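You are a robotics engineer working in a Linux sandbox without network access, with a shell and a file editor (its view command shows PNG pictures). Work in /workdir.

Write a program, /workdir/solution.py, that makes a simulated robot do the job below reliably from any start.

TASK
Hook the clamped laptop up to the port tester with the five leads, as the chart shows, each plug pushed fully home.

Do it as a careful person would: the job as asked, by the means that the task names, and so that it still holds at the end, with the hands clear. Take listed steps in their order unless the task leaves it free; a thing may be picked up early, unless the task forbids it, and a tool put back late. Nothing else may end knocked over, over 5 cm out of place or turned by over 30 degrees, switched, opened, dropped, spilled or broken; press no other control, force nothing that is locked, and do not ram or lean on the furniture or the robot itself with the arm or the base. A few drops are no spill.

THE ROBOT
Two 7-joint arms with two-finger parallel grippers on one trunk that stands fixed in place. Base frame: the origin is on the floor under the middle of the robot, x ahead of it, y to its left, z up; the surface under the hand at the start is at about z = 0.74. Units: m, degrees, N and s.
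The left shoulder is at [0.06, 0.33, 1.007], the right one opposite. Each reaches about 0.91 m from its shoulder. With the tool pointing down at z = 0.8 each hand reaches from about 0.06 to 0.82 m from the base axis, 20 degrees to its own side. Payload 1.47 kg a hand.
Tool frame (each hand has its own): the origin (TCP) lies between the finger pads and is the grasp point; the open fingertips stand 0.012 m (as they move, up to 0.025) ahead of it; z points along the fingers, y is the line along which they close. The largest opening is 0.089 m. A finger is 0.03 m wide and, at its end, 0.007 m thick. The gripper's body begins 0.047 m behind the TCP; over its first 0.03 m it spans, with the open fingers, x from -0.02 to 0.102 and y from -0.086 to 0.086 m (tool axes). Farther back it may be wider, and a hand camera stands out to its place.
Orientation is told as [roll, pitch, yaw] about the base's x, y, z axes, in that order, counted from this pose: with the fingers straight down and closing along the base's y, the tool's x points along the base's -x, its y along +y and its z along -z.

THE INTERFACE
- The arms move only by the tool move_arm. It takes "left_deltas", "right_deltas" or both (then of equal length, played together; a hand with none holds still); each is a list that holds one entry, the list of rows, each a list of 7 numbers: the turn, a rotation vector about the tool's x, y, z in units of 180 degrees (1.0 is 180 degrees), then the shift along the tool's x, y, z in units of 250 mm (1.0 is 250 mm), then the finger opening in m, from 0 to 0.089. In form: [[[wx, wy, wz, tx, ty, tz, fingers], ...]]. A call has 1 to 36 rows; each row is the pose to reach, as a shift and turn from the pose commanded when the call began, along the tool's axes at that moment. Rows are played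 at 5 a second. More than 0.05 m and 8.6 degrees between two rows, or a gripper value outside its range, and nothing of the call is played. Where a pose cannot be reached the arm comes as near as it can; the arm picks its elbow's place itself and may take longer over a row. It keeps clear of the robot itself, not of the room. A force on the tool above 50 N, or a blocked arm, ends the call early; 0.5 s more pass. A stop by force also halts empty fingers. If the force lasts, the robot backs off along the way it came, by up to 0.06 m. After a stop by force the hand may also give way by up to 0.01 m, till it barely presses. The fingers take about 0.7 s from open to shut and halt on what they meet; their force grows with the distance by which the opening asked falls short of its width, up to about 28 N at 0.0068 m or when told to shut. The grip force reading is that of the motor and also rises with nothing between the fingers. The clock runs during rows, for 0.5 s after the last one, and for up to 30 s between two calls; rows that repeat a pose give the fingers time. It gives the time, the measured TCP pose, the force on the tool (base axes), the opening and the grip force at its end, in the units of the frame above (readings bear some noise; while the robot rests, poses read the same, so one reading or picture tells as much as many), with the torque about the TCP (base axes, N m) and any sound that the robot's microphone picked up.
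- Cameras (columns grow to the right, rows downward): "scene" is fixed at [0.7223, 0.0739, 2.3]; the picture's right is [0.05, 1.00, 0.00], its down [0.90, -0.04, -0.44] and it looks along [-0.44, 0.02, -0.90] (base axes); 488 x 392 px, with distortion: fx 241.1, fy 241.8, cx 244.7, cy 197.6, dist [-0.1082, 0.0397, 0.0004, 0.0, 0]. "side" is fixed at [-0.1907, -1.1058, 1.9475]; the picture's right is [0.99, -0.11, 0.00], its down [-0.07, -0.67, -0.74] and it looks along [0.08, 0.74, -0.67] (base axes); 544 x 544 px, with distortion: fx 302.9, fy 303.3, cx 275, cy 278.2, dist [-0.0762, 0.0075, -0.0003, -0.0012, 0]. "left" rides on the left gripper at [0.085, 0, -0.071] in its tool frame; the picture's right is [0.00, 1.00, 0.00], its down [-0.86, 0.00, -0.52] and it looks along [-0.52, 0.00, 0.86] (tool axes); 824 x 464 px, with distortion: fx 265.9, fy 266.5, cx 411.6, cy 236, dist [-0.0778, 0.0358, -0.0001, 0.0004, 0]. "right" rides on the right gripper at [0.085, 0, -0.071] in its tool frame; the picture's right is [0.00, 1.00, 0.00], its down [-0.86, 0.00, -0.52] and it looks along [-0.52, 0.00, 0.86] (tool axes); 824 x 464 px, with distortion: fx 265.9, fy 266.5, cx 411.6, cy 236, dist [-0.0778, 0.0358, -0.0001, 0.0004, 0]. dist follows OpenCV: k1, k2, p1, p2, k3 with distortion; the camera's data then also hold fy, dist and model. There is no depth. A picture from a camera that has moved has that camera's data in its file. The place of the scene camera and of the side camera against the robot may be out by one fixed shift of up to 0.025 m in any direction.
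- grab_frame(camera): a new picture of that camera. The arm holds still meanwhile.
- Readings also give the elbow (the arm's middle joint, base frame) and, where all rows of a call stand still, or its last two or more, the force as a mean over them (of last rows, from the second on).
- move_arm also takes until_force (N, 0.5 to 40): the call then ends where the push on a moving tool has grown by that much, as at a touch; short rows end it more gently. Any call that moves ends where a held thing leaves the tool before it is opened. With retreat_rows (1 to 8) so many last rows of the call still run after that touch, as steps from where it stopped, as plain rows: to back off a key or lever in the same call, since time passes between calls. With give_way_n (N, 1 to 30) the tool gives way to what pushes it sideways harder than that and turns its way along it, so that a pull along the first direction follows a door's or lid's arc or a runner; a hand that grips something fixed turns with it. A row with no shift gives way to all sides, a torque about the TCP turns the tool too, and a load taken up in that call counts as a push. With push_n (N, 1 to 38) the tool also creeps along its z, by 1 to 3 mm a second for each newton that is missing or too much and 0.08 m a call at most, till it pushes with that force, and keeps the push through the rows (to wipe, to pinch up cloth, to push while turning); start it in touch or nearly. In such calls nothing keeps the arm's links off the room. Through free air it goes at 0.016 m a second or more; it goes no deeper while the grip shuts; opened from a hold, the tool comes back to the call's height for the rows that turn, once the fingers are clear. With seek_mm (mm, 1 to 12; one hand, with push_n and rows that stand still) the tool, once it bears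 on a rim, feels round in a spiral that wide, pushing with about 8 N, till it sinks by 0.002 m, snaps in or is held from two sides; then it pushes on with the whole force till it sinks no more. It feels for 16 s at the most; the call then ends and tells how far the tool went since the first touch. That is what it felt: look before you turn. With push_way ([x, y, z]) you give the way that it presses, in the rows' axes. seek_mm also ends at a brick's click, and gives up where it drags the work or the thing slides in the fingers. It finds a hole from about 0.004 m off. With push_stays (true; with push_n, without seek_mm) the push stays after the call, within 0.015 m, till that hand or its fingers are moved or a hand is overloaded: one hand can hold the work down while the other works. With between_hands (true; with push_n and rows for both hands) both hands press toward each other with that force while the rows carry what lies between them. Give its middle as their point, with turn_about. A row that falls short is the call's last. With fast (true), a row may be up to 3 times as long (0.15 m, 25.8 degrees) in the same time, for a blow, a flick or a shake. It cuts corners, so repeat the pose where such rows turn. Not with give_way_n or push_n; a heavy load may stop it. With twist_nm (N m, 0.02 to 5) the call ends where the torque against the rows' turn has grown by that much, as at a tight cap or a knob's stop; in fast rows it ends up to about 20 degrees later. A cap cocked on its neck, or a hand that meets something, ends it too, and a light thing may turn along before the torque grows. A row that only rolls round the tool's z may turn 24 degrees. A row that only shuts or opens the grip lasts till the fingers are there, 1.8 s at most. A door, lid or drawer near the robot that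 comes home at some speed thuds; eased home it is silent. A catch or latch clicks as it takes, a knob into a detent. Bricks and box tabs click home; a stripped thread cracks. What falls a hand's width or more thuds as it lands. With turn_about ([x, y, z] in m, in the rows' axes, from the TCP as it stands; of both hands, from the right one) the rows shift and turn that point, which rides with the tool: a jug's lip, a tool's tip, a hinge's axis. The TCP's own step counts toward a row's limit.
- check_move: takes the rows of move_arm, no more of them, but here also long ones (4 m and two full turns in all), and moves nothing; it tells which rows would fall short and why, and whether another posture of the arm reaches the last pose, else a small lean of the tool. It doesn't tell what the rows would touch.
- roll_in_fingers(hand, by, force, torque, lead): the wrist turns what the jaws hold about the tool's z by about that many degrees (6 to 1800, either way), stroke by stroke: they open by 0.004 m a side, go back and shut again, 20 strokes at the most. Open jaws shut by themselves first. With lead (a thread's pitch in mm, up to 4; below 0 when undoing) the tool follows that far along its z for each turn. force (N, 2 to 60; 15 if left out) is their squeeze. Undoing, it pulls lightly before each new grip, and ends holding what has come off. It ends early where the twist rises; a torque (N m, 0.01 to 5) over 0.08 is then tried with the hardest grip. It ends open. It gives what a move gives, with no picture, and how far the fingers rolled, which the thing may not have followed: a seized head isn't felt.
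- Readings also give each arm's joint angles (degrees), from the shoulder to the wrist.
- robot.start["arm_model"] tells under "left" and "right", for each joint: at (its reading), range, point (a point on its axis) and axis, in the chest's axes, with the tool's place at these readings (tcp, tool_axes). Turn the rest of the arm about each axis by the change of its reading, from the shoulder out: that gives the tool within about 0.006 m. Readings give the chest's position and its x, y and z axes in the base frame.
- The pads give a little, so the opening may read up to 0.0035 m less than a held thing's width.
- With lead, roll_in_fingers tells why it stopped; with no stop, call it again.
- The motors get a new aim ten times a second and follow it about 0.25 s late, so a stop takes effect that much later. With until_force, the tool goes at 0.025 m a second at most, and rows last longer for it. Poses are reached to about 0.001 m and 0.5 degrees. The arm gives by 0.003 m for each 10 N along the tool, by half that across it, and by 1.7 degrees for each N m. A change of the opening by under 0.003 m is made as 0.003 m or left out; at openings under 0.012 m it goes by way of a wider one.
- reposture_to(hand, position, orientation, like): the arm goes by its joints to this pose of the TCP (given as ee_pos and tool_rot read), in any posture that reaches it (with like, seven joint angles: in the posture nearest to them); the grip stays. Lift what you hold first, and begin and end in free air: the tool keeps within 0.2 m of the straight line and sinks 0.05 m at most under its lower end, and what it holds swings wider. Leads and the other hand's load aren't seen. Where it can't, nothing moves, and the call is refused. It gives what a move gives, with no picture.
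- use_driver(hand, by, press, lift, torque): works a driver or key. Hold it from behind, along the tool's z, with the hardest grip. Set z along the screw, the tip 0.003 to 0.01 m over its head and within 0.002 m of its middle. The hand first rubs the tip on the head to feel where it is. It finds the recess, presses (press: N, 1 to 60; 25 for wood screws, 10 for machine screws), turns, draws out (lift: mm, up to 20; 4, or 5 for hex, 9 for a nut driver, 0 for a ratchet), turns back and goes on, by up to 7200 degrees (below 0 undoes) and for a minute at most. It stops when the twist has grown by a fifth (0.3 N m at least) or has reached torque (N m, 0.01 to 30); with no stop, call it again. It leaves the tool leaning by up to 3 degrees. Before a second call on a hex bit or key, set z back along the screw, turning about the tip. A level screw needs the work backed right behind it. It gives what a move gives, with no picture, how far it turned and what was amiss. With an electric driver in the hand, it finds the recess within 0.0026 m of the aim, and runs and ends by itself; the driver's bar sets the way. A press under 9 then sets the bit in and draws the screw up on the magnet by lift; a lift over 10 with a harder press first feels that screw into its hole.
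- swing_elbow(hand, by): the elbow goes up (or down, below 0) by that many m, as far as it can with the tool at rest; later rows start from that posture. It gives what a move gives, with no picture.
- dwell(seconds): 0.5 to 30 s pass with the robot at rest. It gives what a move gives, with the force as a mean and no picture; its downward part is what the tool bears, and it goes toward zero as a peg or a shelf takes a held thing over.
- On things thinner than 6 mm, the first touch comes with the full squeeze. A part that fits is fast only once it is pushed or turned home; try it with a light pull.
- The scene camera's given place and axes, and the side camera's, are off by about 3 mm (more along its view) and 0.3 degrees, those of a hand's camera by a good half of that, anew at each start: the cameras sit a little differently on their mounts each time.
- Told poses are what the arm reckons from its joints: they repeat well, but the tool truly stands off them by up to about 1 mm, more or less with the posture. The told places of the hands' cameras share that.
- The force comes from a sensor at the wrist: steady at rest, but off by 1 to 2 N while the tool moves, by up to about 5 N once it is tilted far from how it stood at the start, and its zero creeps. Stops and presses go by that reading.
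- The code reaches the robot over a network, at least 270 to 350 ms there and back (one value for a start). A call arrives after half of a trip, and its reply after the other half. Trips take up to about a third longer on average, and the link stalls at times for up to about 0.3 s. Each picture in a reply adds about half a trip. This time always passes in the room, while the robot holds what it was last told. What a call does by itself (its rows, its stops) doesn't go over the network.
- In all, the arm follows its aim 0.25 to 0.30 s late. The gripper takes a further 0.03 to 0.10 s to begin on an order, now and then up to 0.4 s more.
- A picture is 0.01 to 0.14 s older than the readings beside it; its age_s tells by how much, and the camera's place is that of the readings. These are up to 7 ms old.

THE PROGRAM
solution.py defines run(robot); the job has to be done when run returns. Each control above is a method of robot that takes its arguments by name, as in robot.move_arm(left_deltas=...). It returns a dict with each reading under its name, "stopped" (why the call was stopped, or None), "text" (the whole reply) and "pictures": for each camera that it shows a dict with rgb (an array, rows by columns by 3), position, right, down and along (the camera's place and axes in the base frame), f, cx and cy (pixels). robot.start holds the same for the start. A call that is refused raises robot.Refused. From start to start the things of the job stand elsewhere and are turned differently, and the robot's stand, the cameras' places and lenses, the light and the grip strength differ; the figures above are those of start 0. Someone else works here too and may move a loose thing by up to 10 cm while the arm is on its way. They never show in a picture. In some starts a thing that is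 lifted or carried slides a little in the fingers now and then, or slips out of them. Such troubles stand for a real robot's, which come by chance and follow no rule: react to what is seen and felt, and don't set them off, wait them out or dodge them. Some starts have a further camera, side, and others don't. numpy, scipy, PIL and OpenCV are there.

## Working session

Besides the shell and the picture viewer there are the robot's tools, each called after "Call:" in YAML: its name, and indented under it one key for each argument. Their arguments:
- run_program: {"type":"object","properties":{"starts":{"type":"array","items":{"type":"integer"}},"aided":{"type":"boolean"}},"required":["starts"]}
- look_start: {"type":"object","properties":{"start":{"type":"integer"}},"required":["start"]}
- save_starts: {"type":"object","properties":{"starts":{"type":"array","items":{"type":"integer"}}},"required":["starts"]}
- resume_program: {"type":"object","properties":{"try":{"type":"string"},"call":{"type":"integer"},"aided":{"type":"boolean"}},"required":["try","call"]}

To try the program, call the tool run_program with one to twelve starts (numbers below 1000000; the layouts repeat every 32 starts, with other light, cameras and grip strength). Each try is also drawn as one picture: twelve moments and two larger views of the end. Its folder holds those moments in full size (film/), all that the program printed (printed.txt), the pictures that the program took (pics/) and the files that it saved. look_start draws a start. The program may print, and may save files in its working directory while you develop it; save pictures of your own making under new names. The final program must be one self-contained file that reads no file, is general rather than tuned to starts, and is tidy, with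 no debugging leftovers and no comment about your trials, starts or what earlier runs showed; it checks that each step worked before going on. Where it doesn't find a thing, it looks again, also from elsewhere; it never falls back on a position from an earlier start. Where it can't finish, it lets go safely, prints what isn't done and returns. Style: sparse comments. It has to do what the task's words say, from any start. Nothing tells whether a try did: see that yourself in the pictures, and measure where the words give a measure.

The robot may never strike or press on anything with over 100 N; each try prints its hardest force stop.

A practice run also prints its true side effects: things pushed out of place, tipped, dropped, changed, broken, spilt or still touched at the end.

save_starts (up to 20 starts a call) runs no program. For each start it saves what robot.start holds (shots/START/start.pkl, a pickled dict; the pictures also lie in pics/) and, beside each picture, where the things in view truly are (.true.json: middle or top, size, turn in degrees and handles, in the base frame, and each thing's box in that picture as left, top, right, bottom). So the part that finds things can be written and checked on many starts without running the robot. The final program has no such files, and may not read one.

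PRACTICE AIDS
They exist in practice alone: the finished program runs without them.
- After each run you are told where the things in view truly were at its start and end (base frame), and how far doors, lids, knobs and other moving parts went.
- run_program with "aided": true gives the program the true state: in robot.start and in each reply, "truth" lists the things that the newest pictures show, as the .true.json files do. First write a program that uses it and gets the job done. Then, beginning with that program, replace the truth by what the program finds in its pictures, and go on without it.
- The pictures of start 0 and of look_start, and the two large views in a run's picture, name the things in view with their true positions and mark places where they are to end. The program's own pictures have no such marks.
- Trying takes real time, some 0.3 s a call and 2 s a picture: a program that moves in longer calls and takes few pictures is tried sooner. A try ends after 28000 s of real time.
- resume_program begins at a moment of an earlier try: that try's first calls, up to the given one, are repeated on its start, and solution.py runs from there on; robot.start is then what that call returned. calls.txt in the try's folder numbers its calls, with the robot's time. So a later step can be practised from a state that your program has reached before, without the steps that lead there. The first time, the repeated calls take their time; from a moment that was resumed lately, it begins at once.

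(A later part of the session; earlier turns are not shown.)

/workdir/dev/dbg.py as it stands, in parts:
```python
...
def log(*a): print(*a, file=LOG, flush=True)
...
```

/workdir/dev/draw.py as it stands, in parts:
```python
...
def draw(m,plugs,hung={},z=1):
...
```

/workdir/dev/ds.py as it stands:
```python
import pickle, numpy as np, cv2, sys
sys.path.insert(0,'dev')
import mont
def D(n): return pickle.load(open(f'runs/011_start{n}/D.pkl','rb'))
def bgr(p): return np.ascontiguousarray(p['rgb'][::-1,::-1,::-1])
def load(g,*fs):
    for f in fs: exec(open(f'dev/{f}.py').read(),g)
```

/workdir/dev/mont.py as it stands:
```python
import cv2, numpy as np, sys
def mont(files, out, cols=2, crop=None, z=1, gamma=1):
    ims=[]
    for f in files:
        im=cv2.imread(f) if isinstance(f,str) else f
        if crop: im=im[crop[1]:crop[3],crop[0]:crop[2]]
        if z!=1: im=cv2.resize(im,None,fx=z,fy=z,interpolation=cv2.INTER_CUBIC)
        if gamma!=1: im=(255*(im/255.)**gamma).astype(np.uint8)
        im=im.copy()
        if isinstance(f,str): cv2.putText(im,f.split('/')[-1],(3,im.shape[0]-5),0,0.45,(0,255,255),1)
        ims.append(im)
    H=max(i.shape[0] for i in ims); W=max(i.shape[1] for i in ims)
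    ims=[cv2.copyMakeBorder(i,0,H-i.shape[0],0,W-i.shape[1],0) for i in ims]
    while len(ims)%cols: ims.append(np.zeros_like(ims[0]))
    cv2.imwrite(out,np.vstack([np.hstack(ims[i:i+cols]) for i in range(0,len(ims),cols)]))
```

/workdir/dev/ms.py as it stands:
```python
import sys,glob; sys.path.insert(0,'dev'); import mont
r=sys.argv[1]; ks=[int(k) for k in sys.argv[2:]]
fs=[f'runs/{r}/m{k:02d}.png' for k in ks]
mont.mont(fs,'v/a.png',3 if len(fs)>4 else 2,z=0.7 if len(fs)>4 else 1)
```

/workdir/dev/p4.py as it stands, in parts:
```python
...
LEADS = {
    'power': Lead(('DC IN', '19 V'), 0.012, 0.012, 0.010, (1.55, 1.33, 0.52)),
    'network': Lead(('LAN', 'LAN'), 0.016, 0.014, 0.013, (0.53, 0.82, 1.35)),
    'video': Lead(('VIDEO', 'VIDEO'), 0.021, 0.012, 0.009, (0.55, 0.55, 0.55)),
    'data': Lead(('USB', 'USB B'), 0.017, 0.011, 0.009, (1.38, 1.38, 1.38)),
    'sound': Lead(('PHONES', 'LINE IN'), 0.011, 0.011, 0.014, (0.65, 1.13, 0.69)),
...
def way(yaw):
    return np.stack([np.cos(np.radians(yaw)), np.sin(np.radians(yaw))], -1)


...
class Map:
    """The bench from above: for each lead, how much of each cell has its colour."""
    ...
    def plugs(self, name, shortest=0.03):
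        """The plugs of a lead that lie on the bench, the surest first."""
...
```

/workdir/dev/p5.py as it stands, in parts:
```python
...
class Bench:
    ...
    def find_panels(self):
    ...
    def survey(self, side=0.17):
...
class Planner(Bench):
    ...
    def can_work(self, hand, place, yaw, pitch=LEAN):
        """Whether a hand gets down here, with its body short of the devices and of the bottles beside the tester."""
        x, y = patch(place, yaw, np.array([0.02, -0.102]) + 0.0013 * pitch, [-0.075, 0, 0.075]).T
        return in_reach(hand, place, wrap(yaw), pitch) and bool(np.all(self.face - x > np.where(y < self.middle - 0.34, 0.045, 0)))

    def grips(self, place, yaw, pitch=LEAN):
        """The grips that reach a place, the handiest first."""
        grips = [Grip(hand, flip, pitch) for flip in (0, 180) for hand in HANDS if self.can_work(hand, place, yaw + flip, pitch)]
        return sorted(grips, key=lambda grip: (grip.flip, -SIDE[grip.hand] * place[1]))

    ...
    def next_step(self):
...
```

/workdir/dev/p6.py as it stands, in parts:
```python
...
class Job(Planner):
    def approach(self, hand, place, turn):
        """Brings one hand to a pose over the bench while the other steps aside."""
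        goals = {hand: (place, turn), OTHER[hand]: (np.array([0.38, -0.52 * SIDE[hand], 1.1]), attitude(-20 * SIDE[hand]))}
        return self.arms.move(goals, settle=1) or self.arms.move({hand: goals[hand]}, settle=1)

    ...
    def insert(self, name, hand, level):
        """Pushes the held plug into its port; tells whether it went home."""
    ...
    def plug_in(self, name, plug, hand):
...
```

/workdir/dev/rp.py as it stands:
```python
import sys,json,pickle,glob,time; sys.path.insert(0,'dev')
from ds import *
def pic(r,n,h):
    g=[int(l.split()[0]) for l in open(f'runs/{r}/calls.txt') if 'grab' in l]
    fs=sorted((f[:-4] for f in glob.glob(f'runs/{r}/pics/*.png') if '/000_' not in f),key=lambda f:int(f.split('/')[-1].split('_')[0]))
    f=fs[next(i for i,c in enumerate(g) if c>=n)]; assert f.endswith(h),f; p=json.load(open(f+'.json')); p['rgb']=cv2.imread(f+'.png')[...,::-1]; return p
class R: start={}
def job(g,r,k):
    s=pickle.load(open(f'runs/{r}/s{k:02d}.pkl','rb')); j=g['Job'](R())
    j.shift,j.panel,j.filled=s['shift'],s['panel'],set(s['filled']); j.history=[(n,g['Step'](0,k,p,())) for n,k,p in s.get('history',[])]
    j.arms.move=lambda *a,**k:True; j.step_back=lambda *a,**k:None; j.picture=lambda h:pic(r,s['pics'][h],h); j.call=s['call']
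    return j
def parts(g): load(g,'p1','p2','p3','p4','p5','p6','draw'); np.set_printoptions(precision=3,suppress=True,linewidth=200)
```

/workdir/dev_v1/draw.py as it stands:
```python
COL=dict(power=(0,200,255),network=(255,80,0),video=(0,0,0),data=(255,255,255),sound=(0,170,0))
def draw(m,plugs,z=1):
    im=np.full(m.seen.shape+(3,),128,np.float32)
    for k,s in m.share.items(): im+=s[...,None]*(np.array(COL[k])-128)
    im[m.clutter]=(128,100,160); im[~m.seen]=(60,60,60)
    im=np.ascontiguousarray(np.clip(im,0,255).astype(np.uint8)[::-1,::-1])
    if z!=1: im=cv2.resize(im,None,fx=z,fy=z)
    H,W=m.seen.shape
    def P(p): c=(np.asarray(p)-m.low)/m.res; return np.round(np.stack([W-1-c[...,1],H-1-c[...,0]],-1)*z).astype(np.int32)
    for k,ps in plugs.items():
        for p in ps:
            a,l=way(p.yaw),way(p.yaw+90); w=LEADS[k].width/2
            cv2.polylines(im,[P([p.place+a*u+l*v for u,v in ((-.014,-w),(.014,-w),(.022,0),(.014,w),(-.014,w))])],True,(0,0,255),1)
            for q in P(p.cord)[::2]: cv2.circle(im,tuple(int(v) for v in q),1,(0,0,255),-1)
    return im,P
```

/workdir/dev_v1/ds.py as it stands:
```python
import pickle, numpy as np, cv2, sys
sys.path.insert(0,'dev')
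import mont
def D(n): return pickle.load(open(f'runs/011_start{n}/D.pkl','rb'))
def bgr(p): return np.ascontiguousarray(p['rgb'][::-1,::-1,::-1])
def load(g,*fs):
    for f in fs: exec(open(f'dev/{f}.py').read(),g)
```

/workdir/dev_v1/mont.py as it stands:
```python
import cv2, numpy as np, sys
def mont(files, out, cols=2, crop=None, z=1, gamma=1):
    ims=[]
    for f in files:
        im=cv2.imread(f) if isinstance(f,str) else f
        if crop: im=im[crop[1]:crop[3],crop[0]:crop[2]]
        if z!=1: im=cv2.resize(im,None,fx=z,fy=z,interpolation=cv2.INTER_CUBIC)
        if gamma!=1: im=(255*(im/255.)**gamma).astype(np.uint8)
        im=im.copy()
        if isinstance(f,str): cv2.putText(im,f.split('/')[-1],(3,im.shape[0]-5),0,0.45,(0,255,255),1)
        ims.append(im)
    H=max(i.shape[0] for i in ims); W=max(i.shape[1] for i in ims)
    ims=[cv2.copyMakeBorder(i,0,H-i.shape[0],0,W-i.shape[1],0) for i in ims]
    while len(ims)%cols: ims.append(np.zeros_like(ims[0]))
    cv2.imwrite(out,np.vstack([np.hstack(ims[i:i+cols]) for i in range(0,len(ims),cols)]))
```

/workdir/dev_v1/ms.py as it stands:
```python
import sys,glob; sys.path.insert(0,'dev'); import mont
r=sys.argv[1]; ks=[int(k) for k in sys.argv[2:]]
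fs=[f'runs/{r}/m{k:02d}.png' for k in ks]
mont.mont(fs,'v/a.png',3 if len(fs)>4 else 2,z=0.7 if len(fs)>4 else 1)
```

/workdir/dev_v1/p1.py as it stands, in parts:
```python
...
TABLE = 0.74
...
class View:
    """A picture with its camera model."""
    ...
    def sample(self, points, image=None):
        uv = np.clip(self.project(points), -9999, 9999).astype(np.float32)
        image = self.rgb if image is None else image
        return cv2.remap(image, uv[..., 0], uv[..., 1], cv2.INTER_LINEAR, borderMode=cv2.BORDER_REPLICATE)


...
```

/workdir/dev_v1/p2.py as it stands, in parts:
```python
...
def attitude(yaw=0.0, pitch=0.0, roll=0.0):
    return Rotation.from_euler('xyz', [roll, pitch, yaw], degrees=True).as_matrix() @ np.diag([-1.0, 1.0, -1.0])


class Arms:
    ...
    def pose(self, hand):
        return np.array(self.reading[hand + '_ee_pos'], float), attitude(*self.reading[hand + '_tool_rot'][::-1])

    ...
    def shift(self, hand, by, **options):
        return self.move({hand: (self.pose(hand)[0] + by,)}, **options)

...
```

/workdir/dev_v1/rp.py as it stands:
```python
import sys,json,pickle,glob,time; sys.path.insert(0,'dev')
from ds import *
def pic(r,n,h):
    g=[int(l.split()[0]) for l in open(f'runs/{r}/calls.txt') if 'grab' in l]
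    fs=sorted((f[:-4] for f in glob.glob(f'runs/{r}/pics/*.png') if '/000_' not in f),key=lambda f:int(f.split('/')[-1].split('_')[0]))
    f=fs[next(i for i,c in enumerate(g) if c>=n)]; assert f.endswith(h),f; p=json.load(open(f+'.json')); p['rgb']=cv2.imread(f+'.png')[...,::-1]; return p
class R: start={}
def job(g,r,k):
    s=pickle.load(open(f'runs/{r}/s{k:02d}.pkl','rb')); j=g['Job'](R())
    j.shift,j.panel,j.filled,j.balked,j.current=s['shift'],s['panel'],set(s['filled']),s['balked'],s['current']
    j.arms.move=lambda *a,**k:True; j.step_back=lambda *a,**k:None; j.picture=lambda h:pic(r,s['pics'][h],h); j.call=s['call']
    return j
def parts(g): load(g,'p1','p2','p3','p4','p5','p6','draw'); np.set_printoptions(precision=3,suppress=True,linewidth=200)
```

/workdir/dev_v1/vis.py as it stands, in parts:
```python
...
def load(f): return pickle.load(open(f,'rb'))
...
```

View /workdir/v/a.png

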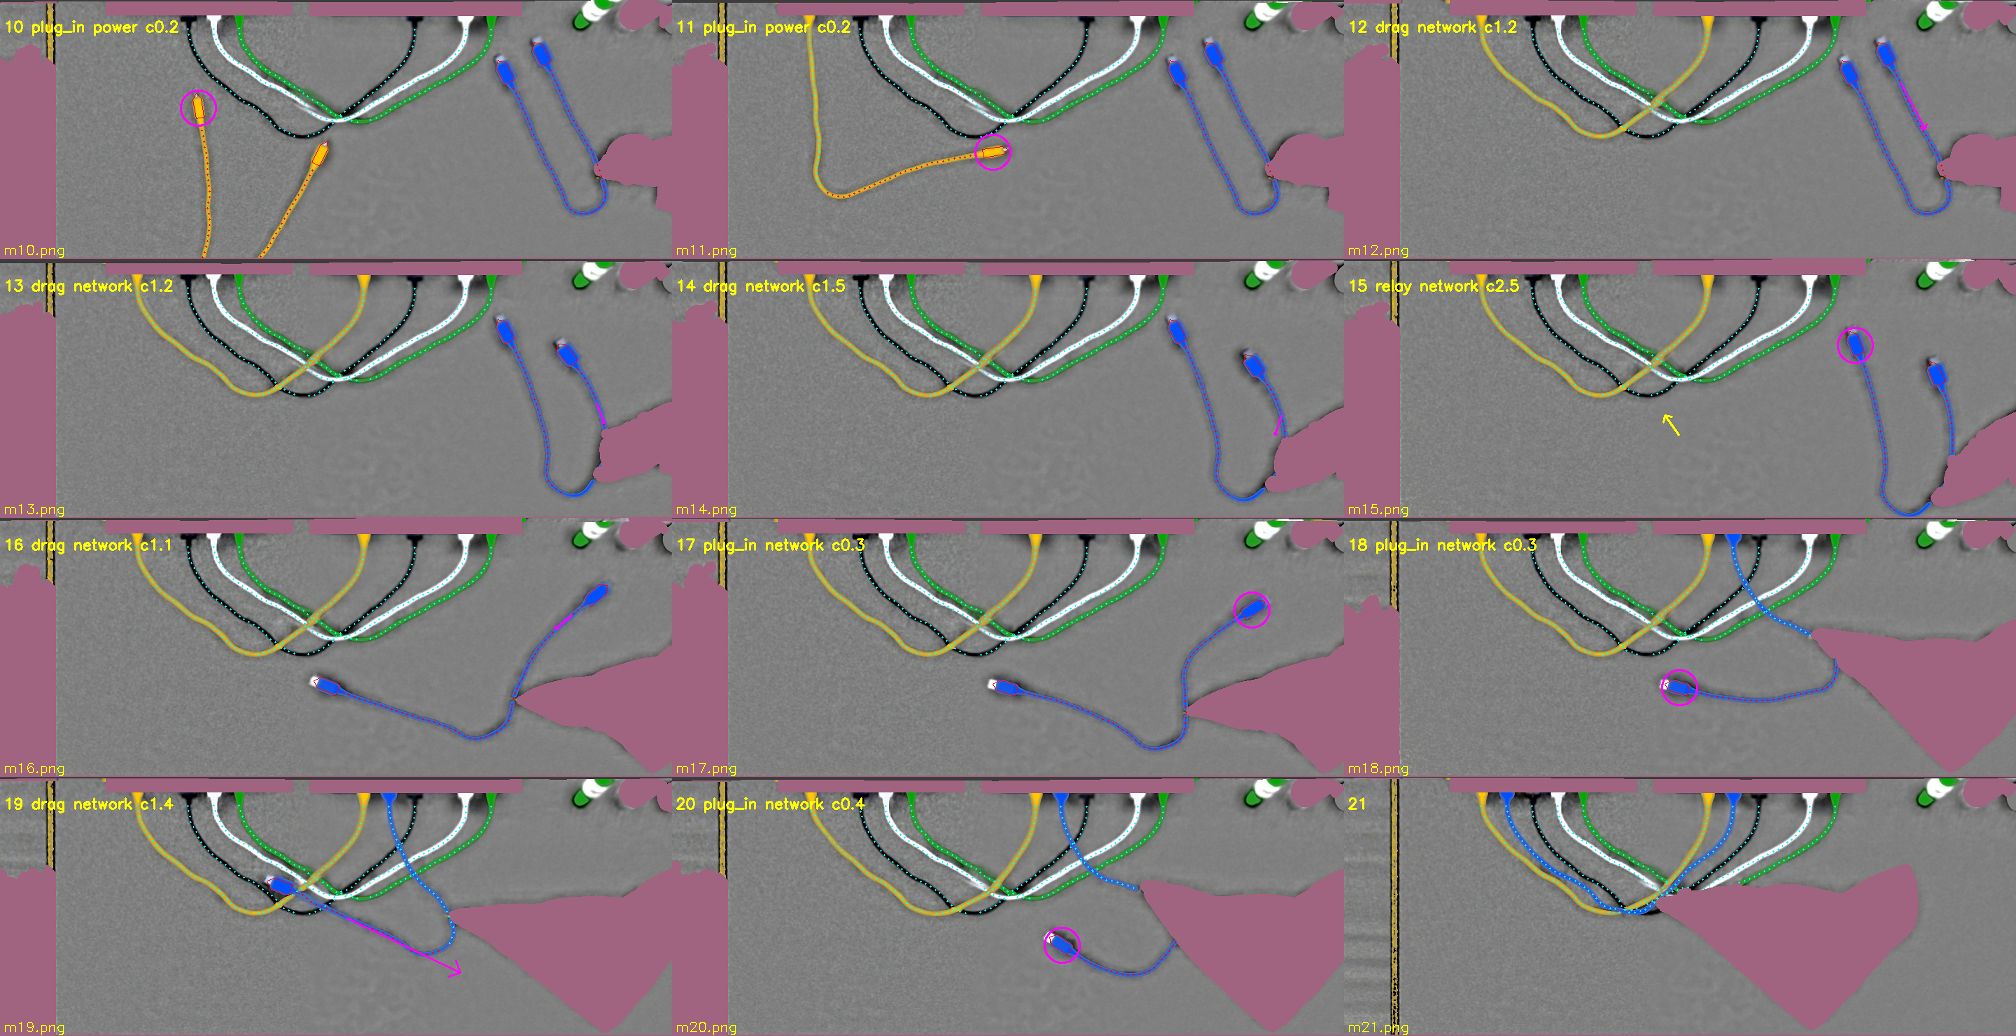

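```bash
cd /workdir && python dev/ms.py 018_start2 0 1 2 3 4 5 6 19 21 && cp v/a.png v/b.png; sed -n 25,50p runs/018_start2/calls.txt | cut -c1-200
```

```text
25 49.0 s grab_frame
26 53.9 s move_arm
27 54.2 s grab_frame
28 56.1 s move_arm
29 58.5 s move_arm
30 59.8 s move_arm
31 61.5 s move_arm
32 63.2 s move_arm
33 65.5 s move_arm
34 67.6 s move_arm
35 72.3 s move_arm
36 73.7 s move_arm
37 75.2 s move_arm
38 77.1 s move_arm
39 80.8 s move_arm
40 83.1 s move_arm
41 84.6 s move_arm
42 87.8 s move_arm
43 89.0 s move_arm
44 91.2 s move_arm
45 92.5 s move_arm
46 94.1 s move_arm
47 96.7 s move_arm
48 97.1 s grab_frame
49 97.7 s grab_frame
50 103.3 s move_arm
```

View /workdir/v/b.png

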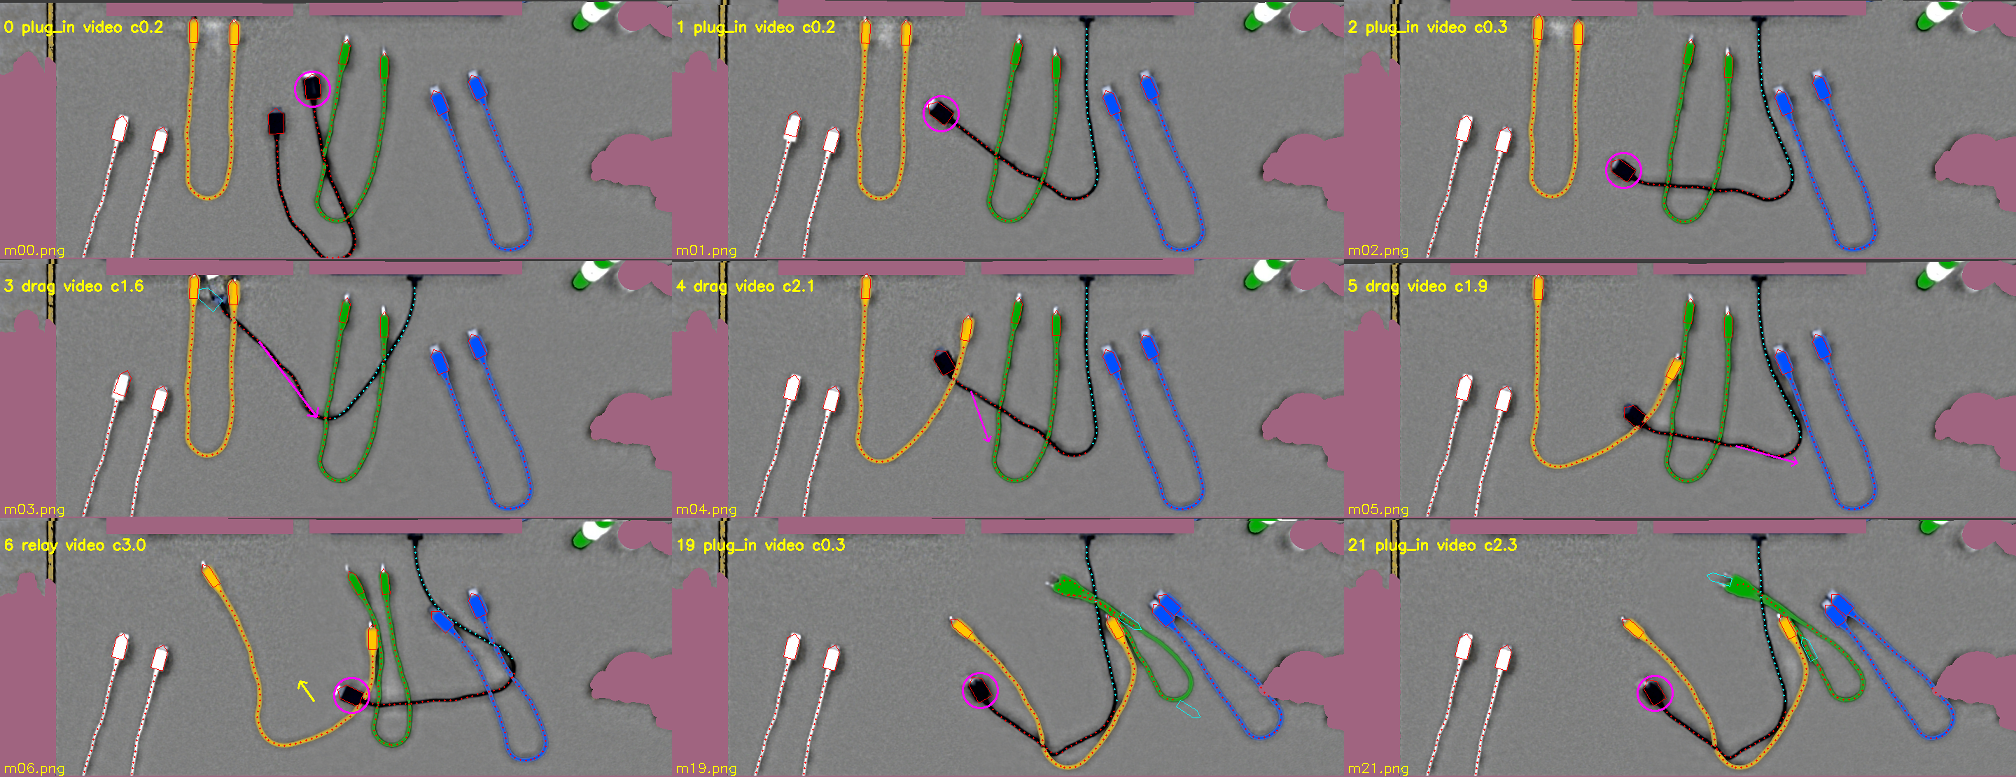

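```bash
cd /workdir && python - <<'E'
import pickle,numpy as np
np.set_printoptions(precision=4,suppress=True)
for s in (0,2,4,7,8,9):
    d=pickle.load(open(f'runs/018_start{s}/s00.pkl','rb')); print(s,d['panel'],{k:v*1000 for k,v in d['shift'].items()})
E
ls runs/018_start2/film; cat dev/x3.py | head -60
```

```text
0 {'left': array([0.6364, 0.1608, 0.7818, 0.1152]), 'right': array([ 0.6346, -0.1509,  0.781 , -0.1994])} {'left': array([0.2, 0.8, 4.6]), 'right': array([1.2, 0.9, 0.7])}
2 {'left': array([0.6849, 0.0595, 0.7806, 0.1874]), 'right': array([ 0.6859, -0.2493,  0.7808, -0.149 ])} {'left': array([ 0.7, -1.3, -3.2]), 'right': array([ 0. ,  0.4, -0.1])}
4 {'left': array([0.6344, 0.11  , 0.7805, 0.0228]), 'right': array([ 0.6353, -0.2006,  0.7795, -0.1004])} {'left': array([ 0.4, -1. , -1.1]), 'right': array([ 1.9, -0.3,  1.8])}
7 {'left': array([0.6858, 0.2595, 0.781 , 0.123 ]), 'right': array([ 0.6844, -0.0499,  0.7808,  0.1094])} {'left': array([ 2.3, -1.8,  2.7]), 'right': array([-2.1, -0.4,  1.4])}
8 {'left': array([ 0.6346,  0.0605,  0.7804, -0.2644]), 'right': array([ 0.6357, -0.2524,  0.7813,  0.0476])} {'left': array([-1.2,  1.1, -1.1]), 'right': array([-0.9, -0.6,  0.7])}
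9 {'left': array([0.6355, 0.16  , 0.78  , 0.0871]), 'right': array([ 0.6351, -0.1491,  0.781 , -0.036 ])} {'left': array([-0.6,  0. ,  2.1]), 'right': array([0. , 1.4, 2.2])}
00_0s.png
01_38s.png
02_72s.png
03_103s.png
04_149s.png
05_219s.png
06_302s.png
07_425s.png
08_596s.png
09_707s.png
10_829s.png
11_938s.png

np.set_printoptions(precision=4,suppress=True,linewidth=200)
def run(robot):
    j=Job(robot); a=j.arms
    j.find_panels()
    N=[0]
    def look(tag):
        j.survey()
        im,P=draw(j.map,j.plugs); cv2.putText(im,tag,(5,15),0,0.5,(0,255,255),1)
        cv2.imwrite(f'm{N[0]:02d}.png',im); N[0]+=1
    def flip(name,hand,y,d=0.12):
        ps=j.plugs[name]; other=HANDS[hand=='left']
        c=np.r_[ps[0].cord]; m=np.mean([q.place for q in ps],0)
        i=min(np.linalg.norm(c-m,axis=1).argmax(),len(c)-1); i=56
        p=c[i]; t=c[i-2]-c[i+2]; yaw=np.degrees(np.arctan2(t[1],t[0]))
        v=m-p; h=np.degrees(np.arctan2(v[1],v[0]))
        yaw=h+90*SIDE[hand]
        z=TABLE+FINGER-0.0003
        a.opening[hand]=0.02
        a.move({hand:(np.r_[p,z+0.06],attitude(yaw)),other:j.aside(other)})
        a.move({hand:(np.r_[p,z+0.01],attitude(yaw))})
        a.move({hand:(np.r_[p,z],attitude(yaw))},step=0.004,until_force=6)
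        print('pinch',a.grip(hand,0))
        a.move({hand:(np.r_[p+0.03*way(h),z+0.14],attitude(yaw))},step=0.025)
        a.move({hand:(np.r_[p+0.08*way(h),z+0.30],attitude(yaw))},step=0.025)
        x=j.face-d
        print(a.move({hand:(np.r_[x,y,z+0.30],attitude(180*SIDE[hand]))},step=0.025))
        print(a.move({hand:(np.r_[x+0.03,y,z+0.30],attitude(270*SIDE[hand]))},step=0.025,settle=5))
        a.move({hand:(np.r_[x+0.01,y,z+0.255],attitude(270*SIDE[hand]))},step=0.02)
        a.move({hand:(np.r_[x-0.13,y,z+0.13],attitude(270*SIDE[hand]))},step=0.02)
        a.move({hand:(np.r_[x-0.24,y,z+0.004],attitude(270*SIDE[hand]))},step=0.02)
        a.grip(hand,0.02); a.shift(hand,[0,0,0.2]); a.opening[hand]=WIDE
        a.move({hand:(np.r_[0.45,y,1.0],attitude(140*SIDE[hand]))})
        a.move({hand:(np.r_[0.45,y,1.0],attitude(0))})
        look('flip '+name)
        print([(t['name'],t['centre'],t['yaw']) for t in robot.grab_frame(camera=hand)['truth'] if t['name']==name+' plug'])
    def say(tag,hand,ref):
        r=a.reading; print('  ',tag,np.round((a.pose(hand)[0]-ref)*1000,1),r[hand+'_tool_rot'],'F',r[hand+'_force'],r[hand+'_opening'],r.get('heard'),(r['stopped'] or '')[:200])
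    def trial(name,hand,offs):
        L=LEADS[name]; other=HANDS[hand=='left']
        p=j.plugs[name][hand=='right']
        R=attitude(p.yaw,-15)
        tcp=lambda p:np.r_[p.place-0.003*way(p.yaw),TABLE+0.0044]-FINGER*attitude(p.yaw,-15)[:,2]
        a.move({hand:(tcp(p)+[0,0,0.08],R),other:j.aside(other)},settle=1)
        m=Map([j.view(hand)],p.place-0.1,p.place+0.1,0.0005,j.hidden)
        q=min(m.plugs(name,0.02),key=lambda q:np.linalg.norm(q.place-p.place)); print(name,q.place,q.yaw,q.score,'vs',p.place,p.yaw)
        a.opening[hand]=L.width+0.012; R=attitude(q.yaw,-15)
        a.move({hand:(tcp(q)+[0,0,0.015],R)})
        a.move({hand:(tcp(q),R)},step=0.004,until_force=5,settle=1)
        print('grip',a.grip(hand,0)); say('held',hand,tcp(q))
        dz=a.pose(hand)[0][2]-TABLE-L.height/2
        R=attitude(0,-15); P=j.panel[hand]; names=[x[0] for x in PANELS[DEVICE[hand]]['ports']]
        k=names.index(L.ports[hand=='right'])
        home=np.array([P[0]-0.017-FINGER*R[0,2],P[1]+((len(names)-1)/2-k)*PORT_PITCH,TABLE+PORT_HEIGHT+dz])
        a.shift(hand,[0,0,0.06])
        a.move({hand:(home+[-0.03,0,0.03],R)})
        for off,seek in offs:
            off=np.array([0,*off])/1000
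            a.move({hand:(home+off+[-L.tip-0.005,0,0],R)},step=0.01,settle=2); say(f'pre {off*1000}',hand,home)
            if seek:
```

```bash
cd /workdir && cat > dev/x5.py <<'E'

import pickle
np.set_printoptions(precision=1,suppress=True,linewidth=200)
def restore(robot,s):
    j=Job(robot); j.shift={k:np.array(v) for k,v in s['shift'].items()}; j.panel={k:np.array(v) for k,v in s['panel'].items()}; j.filled=set(map(tuple,s['filled'])); return j
def run(robot):
    j=restore(robot,STATE); a=j.arms; j.survey(); name,step=j.next_step(); plug,hand=step.details
    def see(tag):
        r=robot.grab_frame(camera=hand); p,R=a.pose(hand)
        t=min((t for t in r['truth'] if t['name']==name+' plug'),key=lambda t:np.linalg.norm(np.array(t['centre'])-p))
        print(tag,(np.array(t['centre'])-p)@R*1000,t.get('size'),t.get('yaw'),a.reading[hand+'_opening'],a.reading[hand+'_force'],a.reading[hand+'_grasp_force'],a.reading[hand+'_tool_rot'])
    mv=a.move; n=[0]
    def move(goals,*x,**k):
        r=mv(goals,*x,**k); n[0]+=1
        if 4<=n[0]<=9: see(str(n[0]))
        return r
    a.move=move
    j.push=lambda *x:1/0
    try: j.plug_in(name,plug,hand)
    except ZeroDivisionError: pass
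E
cat > dev/bx.sh <<'E'
# bx.sh xfile run k : experiment build with the saved state of survey k
cd /workdir; cat dev/p1.py dev/p2.py dev/p3.py dev/p4.py dev/p5.py dev/p6.py dev/draw.py > solution.py
python - $2 $3 >> solution.py <<'P'
import sys,pickle
s=pickle.load(open(f'runs/{sys.argv[1]}/s{int(sys.argv[2]):02d}.pkl','rb'))
print('STATE=',dict(shift={k:v.tolist() for k,v in s['shift'].items()},panel={k:v.tolist() for k,v in s['panel'].items()},filled=sorted(s['filled'])))
print('call',s['call']-2,file=sys.stderr)
P
cat dev/$1.py >> solution.py
E
sh dev/bx.sh x5 018_start2 1
```

```text
call 23
```

Call:
resume_program:
  try: "018_start2"
  call: 23
  aided: true

```text
start 2: the program ran to its end; ended at 73 s after 17 calls; force stops 0; side effects: video lead a is still touched; picture: runs/019_start2/film.png
truly, at the start (base frame, m): power lead middle [0.524, 0.046, 0.743]; power plug middle [0.659, 0.069, 0.746], turned -92.0 degrees; power plug middle [0.657, 0.011, 0.746], turned -92.0 degrees; network lead middle [0.443, -0.361, 0.743]; network plug middle [0.558, -0.283, 0.747], turned -68.0 degrees; network plug middle [0.58, -0.337, 0.747], turned -68.0 degrees; video lead middle [0.427, -0.106, 0.744]; video plug middle [0.529, -0.049, 0.746], turned -90.0 degrees; video plug middle [0.579, -0.1, 0.746], turned -82.0 degrees; data lead middle [0.381, 0.181, 0.743]; data plug middle [0.518, 0.173, 0.745], turned -105.0 degrees; data plug middle [0.502, 0.118, 0.745], turned -105.0 degrees; sound lead middle [0.487, -0.155, 0.743]; sound plug middle [0.631, -0.148, 0.745], turned -101.0 degrees; sound plug middle [0.612, -0.205, 0.745], turned -89.0 degrees
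truly, at the end (base frame, m): power lead middle [0.524, 0.046, 0.743]; power plug middle [0.659, 0.069, 0.746], turned -92.0 degrees; power plug middle [0.657, 0.011, 0.746], turned -92.0 degrees; network lead middle [0.443, -0.361, 0.743]; network plug middle [0.558, -0.283, 0.747], turned -68.0 degrees; network plug middle [0.58, -0.337, 0.747], turned -68.0 degrees; video lead middle [0.57, -0.088, 0.756]; video plug middle [0.665, 0.076, 0.788], turned -90.0 degrees; video plug middle [0.67, -0.249, 0.782], turned -90.0 degrees; data lead middle [0.381, 0.181, 0.743]; data plug middle [0.518, 0.173, 0.745], turned -105.0 degrees; data plug middle [0.502, 0.118, 0.745], turned -105.0 degrees; sound lead middle [0.487, -0.155, 0.743]; sound plug middle [0.631, -0.148, 0.745], turned -101.0 degrees; sound plug middle [0.612, -0.205, 0.745], turned -89.0 degrees; screen cloth middle [0.475, -0.625, 0.756], its own corners [[0.447, -0.508, 0.741], [0.479, -0.602, 0.741], [0.565, -0.75, 0.743], [0.41, -0.597, 0.742]], 28% lying open
4 [-14.8  -0.1  28.5] [0.021, 0.012, 0.047] -38.0 0.0213 [-0.2, 0.0, 0.5] 27.4 [0.0, -15.0, 51.0]
5 [-15.    0.1  28.4] [0.021, 0.012, 0.047] -38.0 0.0213 [-0.1, 0.1, 0.1] 28.1 [-0.2, -14.9, 50.9]
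6 [-14.8   0.3  28.6] [0.021, 0.012, 0.047] -38.0 0.0213 [-0.1, -0.1, 0.0] 28.0 [-0.2, -14.8, 50.9]
7 [-15.2   0.5  28.8] [0.021, 0.012, 0.047] -89.0 0.0213 [0.0, -0.1, 0.2] 27.7 [0.0, -15.1, -0.1]
8 [-16.9   0.3  22.5] [0.021, 0.012, 0.047] -90.0 0.0207 [0.0, 0.1, 0.1] 27.9 [0.1, -14.9, 0.2]
```

```bash
cd /workdir && cat > dev/t13.py <<'E'
import sys; sys.path.insert(0,'dev')
from rp import *
parts(globals())
ims=[]
for a in sys.argv[1:]:
    r,ks=a.split(':')
    for k in ks.split(','):
        j=job(globals(),r,int(k)); j.survey()
        l=[l for l in open(f'runs/{r}/log.txt') if l.startswith(k+' t=')][0].split(); name=l[5]; d,y=float(l[7][1:]),float(l[8])
        hand='left' if 'left' in ' '.join(l) else 'right'
        plug=min(j.plugs[name],key=lambda p:np.linalg.norm(p.place-[j.face-d,j.middle+y]))
        v=View(pic(r,j.call+1,hand),j.shift[hand]); m=Map([v],plug.place-0.05,plug.place+0.05,0.0005,j.hidden)
        ps=m.plugs(name,0); im,P=draw(m,{name:ps},z=1.5)
        raw=np.clip(v.sample(np.dstack([m.grid,np.full(m.seen.shape,TABLE+.003)])),0,255).astype(np.uint8)[::-1,::-1,::-1]
        raw=cv2.resize(raw,None,fx=1.5,fy=1.5); cv2.putText(raw,r[-7:]+':'+k,(3,15),0,.5,(0,255,255),1)
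        ims+=[raw,im]
        print(a,k,[((p.place-plug.place)@way(plug.yaw)*1000).round(1) for p in ps],[round(p.yaw-plug.yaw) for p in ps])
mont.mont(ims,'v/a.png',6)
E
python dev/t13.py 018_start2:0,1,2,19,21 018_start7:1 018_start8:1,8 018_start4:1
```

```text
018_start2:0,1,2,19,21 0 [np.float64(3.1)] [5]
018_start2:0,1,2,19,21 1 [np.float64(-7.5)] [-2]
018_start2:0,1,2,19,21 2 [np.float64(3.4)] [2]
018_start2:0,1,2,19,21 19 [np.float64(-3.7)] [9]
018_start2:0,1,2,19,21 21 [np.float64(2.6)] [6]
018_start7:1 1 [np.float64(0.1)] [-4]
018_start8:1,8 1 [np.float64(0.6)] [4]
018_start8:1,8 8 [np.float64(0.2)] [-1]
018_start4:1 1 [np.float64(0.7)] [3]
```

View /workdir/v/a.png

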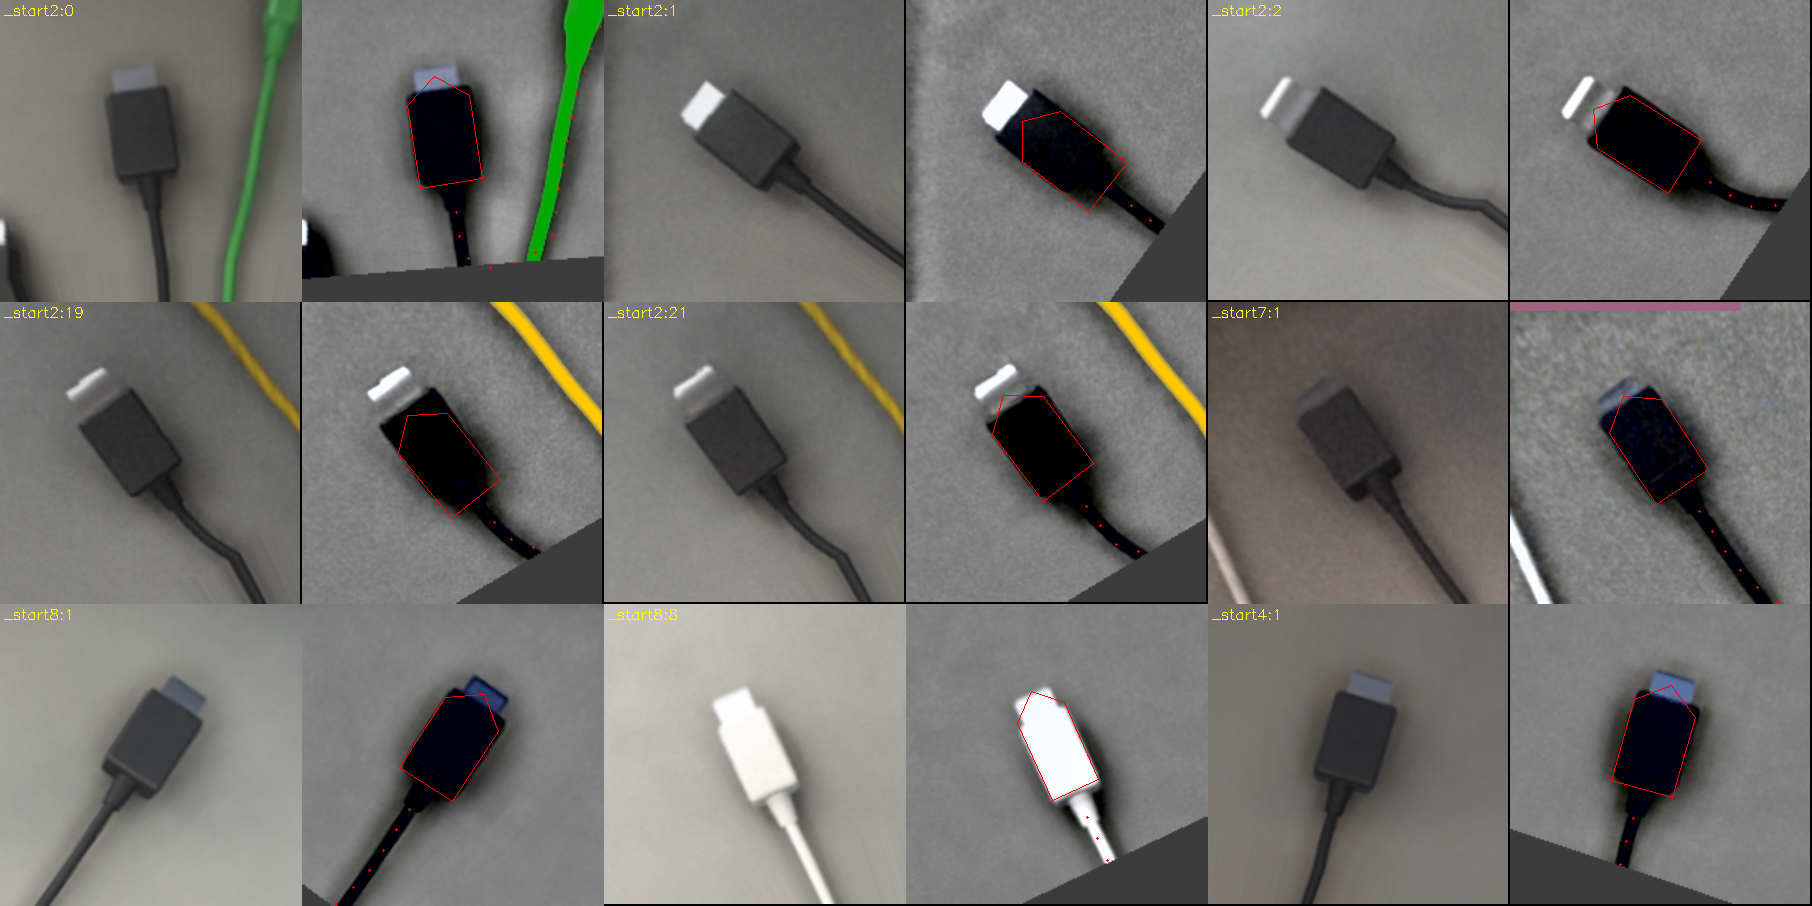

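```bash
cd /workdir && cat dev/t4.py | head -30; python - <<'E'
import sys; sys.path.insert(0,'dev')
from ds import *
d=D(2); print(d.keys())
for k,v in d.items():
    if isinstance(v,list): print(k,len(v),v[0].keys() if isinstance(v[0],dict) else type(v[0]))
    if isinstance(v,dict): print(k,list(v.keys())[:8])
E
```

```text
import sys,time; sys.path.insert(0,'dev')
from ds import *
load(globals(),'p1','p2','p3','p4','draw')
np.set_printoptions(precision=2,suppress=True,linewidth=200)
cal=pickle.load(open('dev/cal.pkl','rb'))
ims=[]
for n in range(12):
  d=D(n); t0=time.time()
  mid=(d['coarse']['left']+d['coarse']['right'])/2; mid[0]=0.635+round((mid[0]-0.635)/0.05)*0.05
  def hidden(g):
      return (g[...,0]>mid[0]-0.003)&(np.abs(g[...,1]-mid[1])<0.28)|(g[...,0]<mid[0]-0.348)
  m=Map([View(d['survey'][h]['pic'],cal[n,h]) for h in HANDS],mid[:2]+[-0.35,-0.5],mid[:2]+[0.02,0.42],0.001,hidden)
  t1=time.time()
  pl={k:m.plugs(k) for k in LEADS}
  T={tuple(t['centre']):t for h in HANDS for t in d['survey'][h]['truth'] if t['name'].endswith('plug')}
  out=[]
  for k in pl:
    for p in pl[k]:
        c=p.place+way(p.yaw)*((LEADS[k].tip-0.01)/2)
        t=min(T.values(),key=lambda t:np.linalg.norm(c-t['centre'][:2]))
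        out.append([*((c-t['centre'][:2])*1000),p.yaw-t['yaw']-90,*p.score,len(p.cord)])
  out=np.array(out)
  print(n,[len(v) for v in pl.values()],'mean',out.mean(0),'maxabs',np.abs(out).max(0)[:3],'min',out.min(0)[3:],round(t1-t0,1),round(time.time()-t1,1))
  ims.append(draw(m,pl)[0])
mont.mont(ims[:6],'v/a.png',2); mont.mont(ims[6:],'v/b.png',2)
dict_keys(['start', 'hover', 'coarse', 'survey', 'fine'])
start ['left', 'right']
hover 4 dict_keys(['pic', 'truth', 'pose', 'opening', 'hand'])
coarse ['left', 'right']
survey ['left', 'right']
fine ['left', 'right']
```

```bash
cd /workdir && cat > dev/x6.py <<'E'

import pickle
def run(robot):
    j=Job(robot); a=j.arms; j.find_panels(); j.survey(); out=[]
    todo=[(j.grips(p.place,p.yaw),n,p) for n in LEADS for p in j.plugs[n]]
    for g,n,p in sorted(((g[0],n,p) for g,n,p in todo if g),key=lambda t:(t[0].hand,t[2].place[1])):
        yaw=p.yaw+g.flip; a.opening[g.hand]=LEADS[n].width+0.008
        over=next((q for q in p.place+np.outer([0.05,0.025],way(yaw)) if j.can_work(g.hand,q,yaw,g.pitch)),p.place)
        j.approach(g.hand,np.r_[over,TABLE+0.115],attitude(yaw,g.pitch))
        r=robot.grab_frame(camera=g.hand)
        out.append(dict(name=n,plug=tuple(p),hand=g.hand,pic=r['pictures'][g.hand],truth=r['truth']))
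    j.approach('right',np.array([j.face-0.17,j.middle-0.42,TABLE+0.12]),attitude(0,0)); robot.grab_frame(camera='right')
    pickle.dump(dict(near=out,shift=j.shift,panel=j.panel),open('N.pkl','wb')); print(len(out))
E
cat dev/p1.py dev/p2.py dev/p3.py dev/p4.py dev/p5.py dev/p6.py dev/x6.py > solution.py
```

```text
(no output)
```

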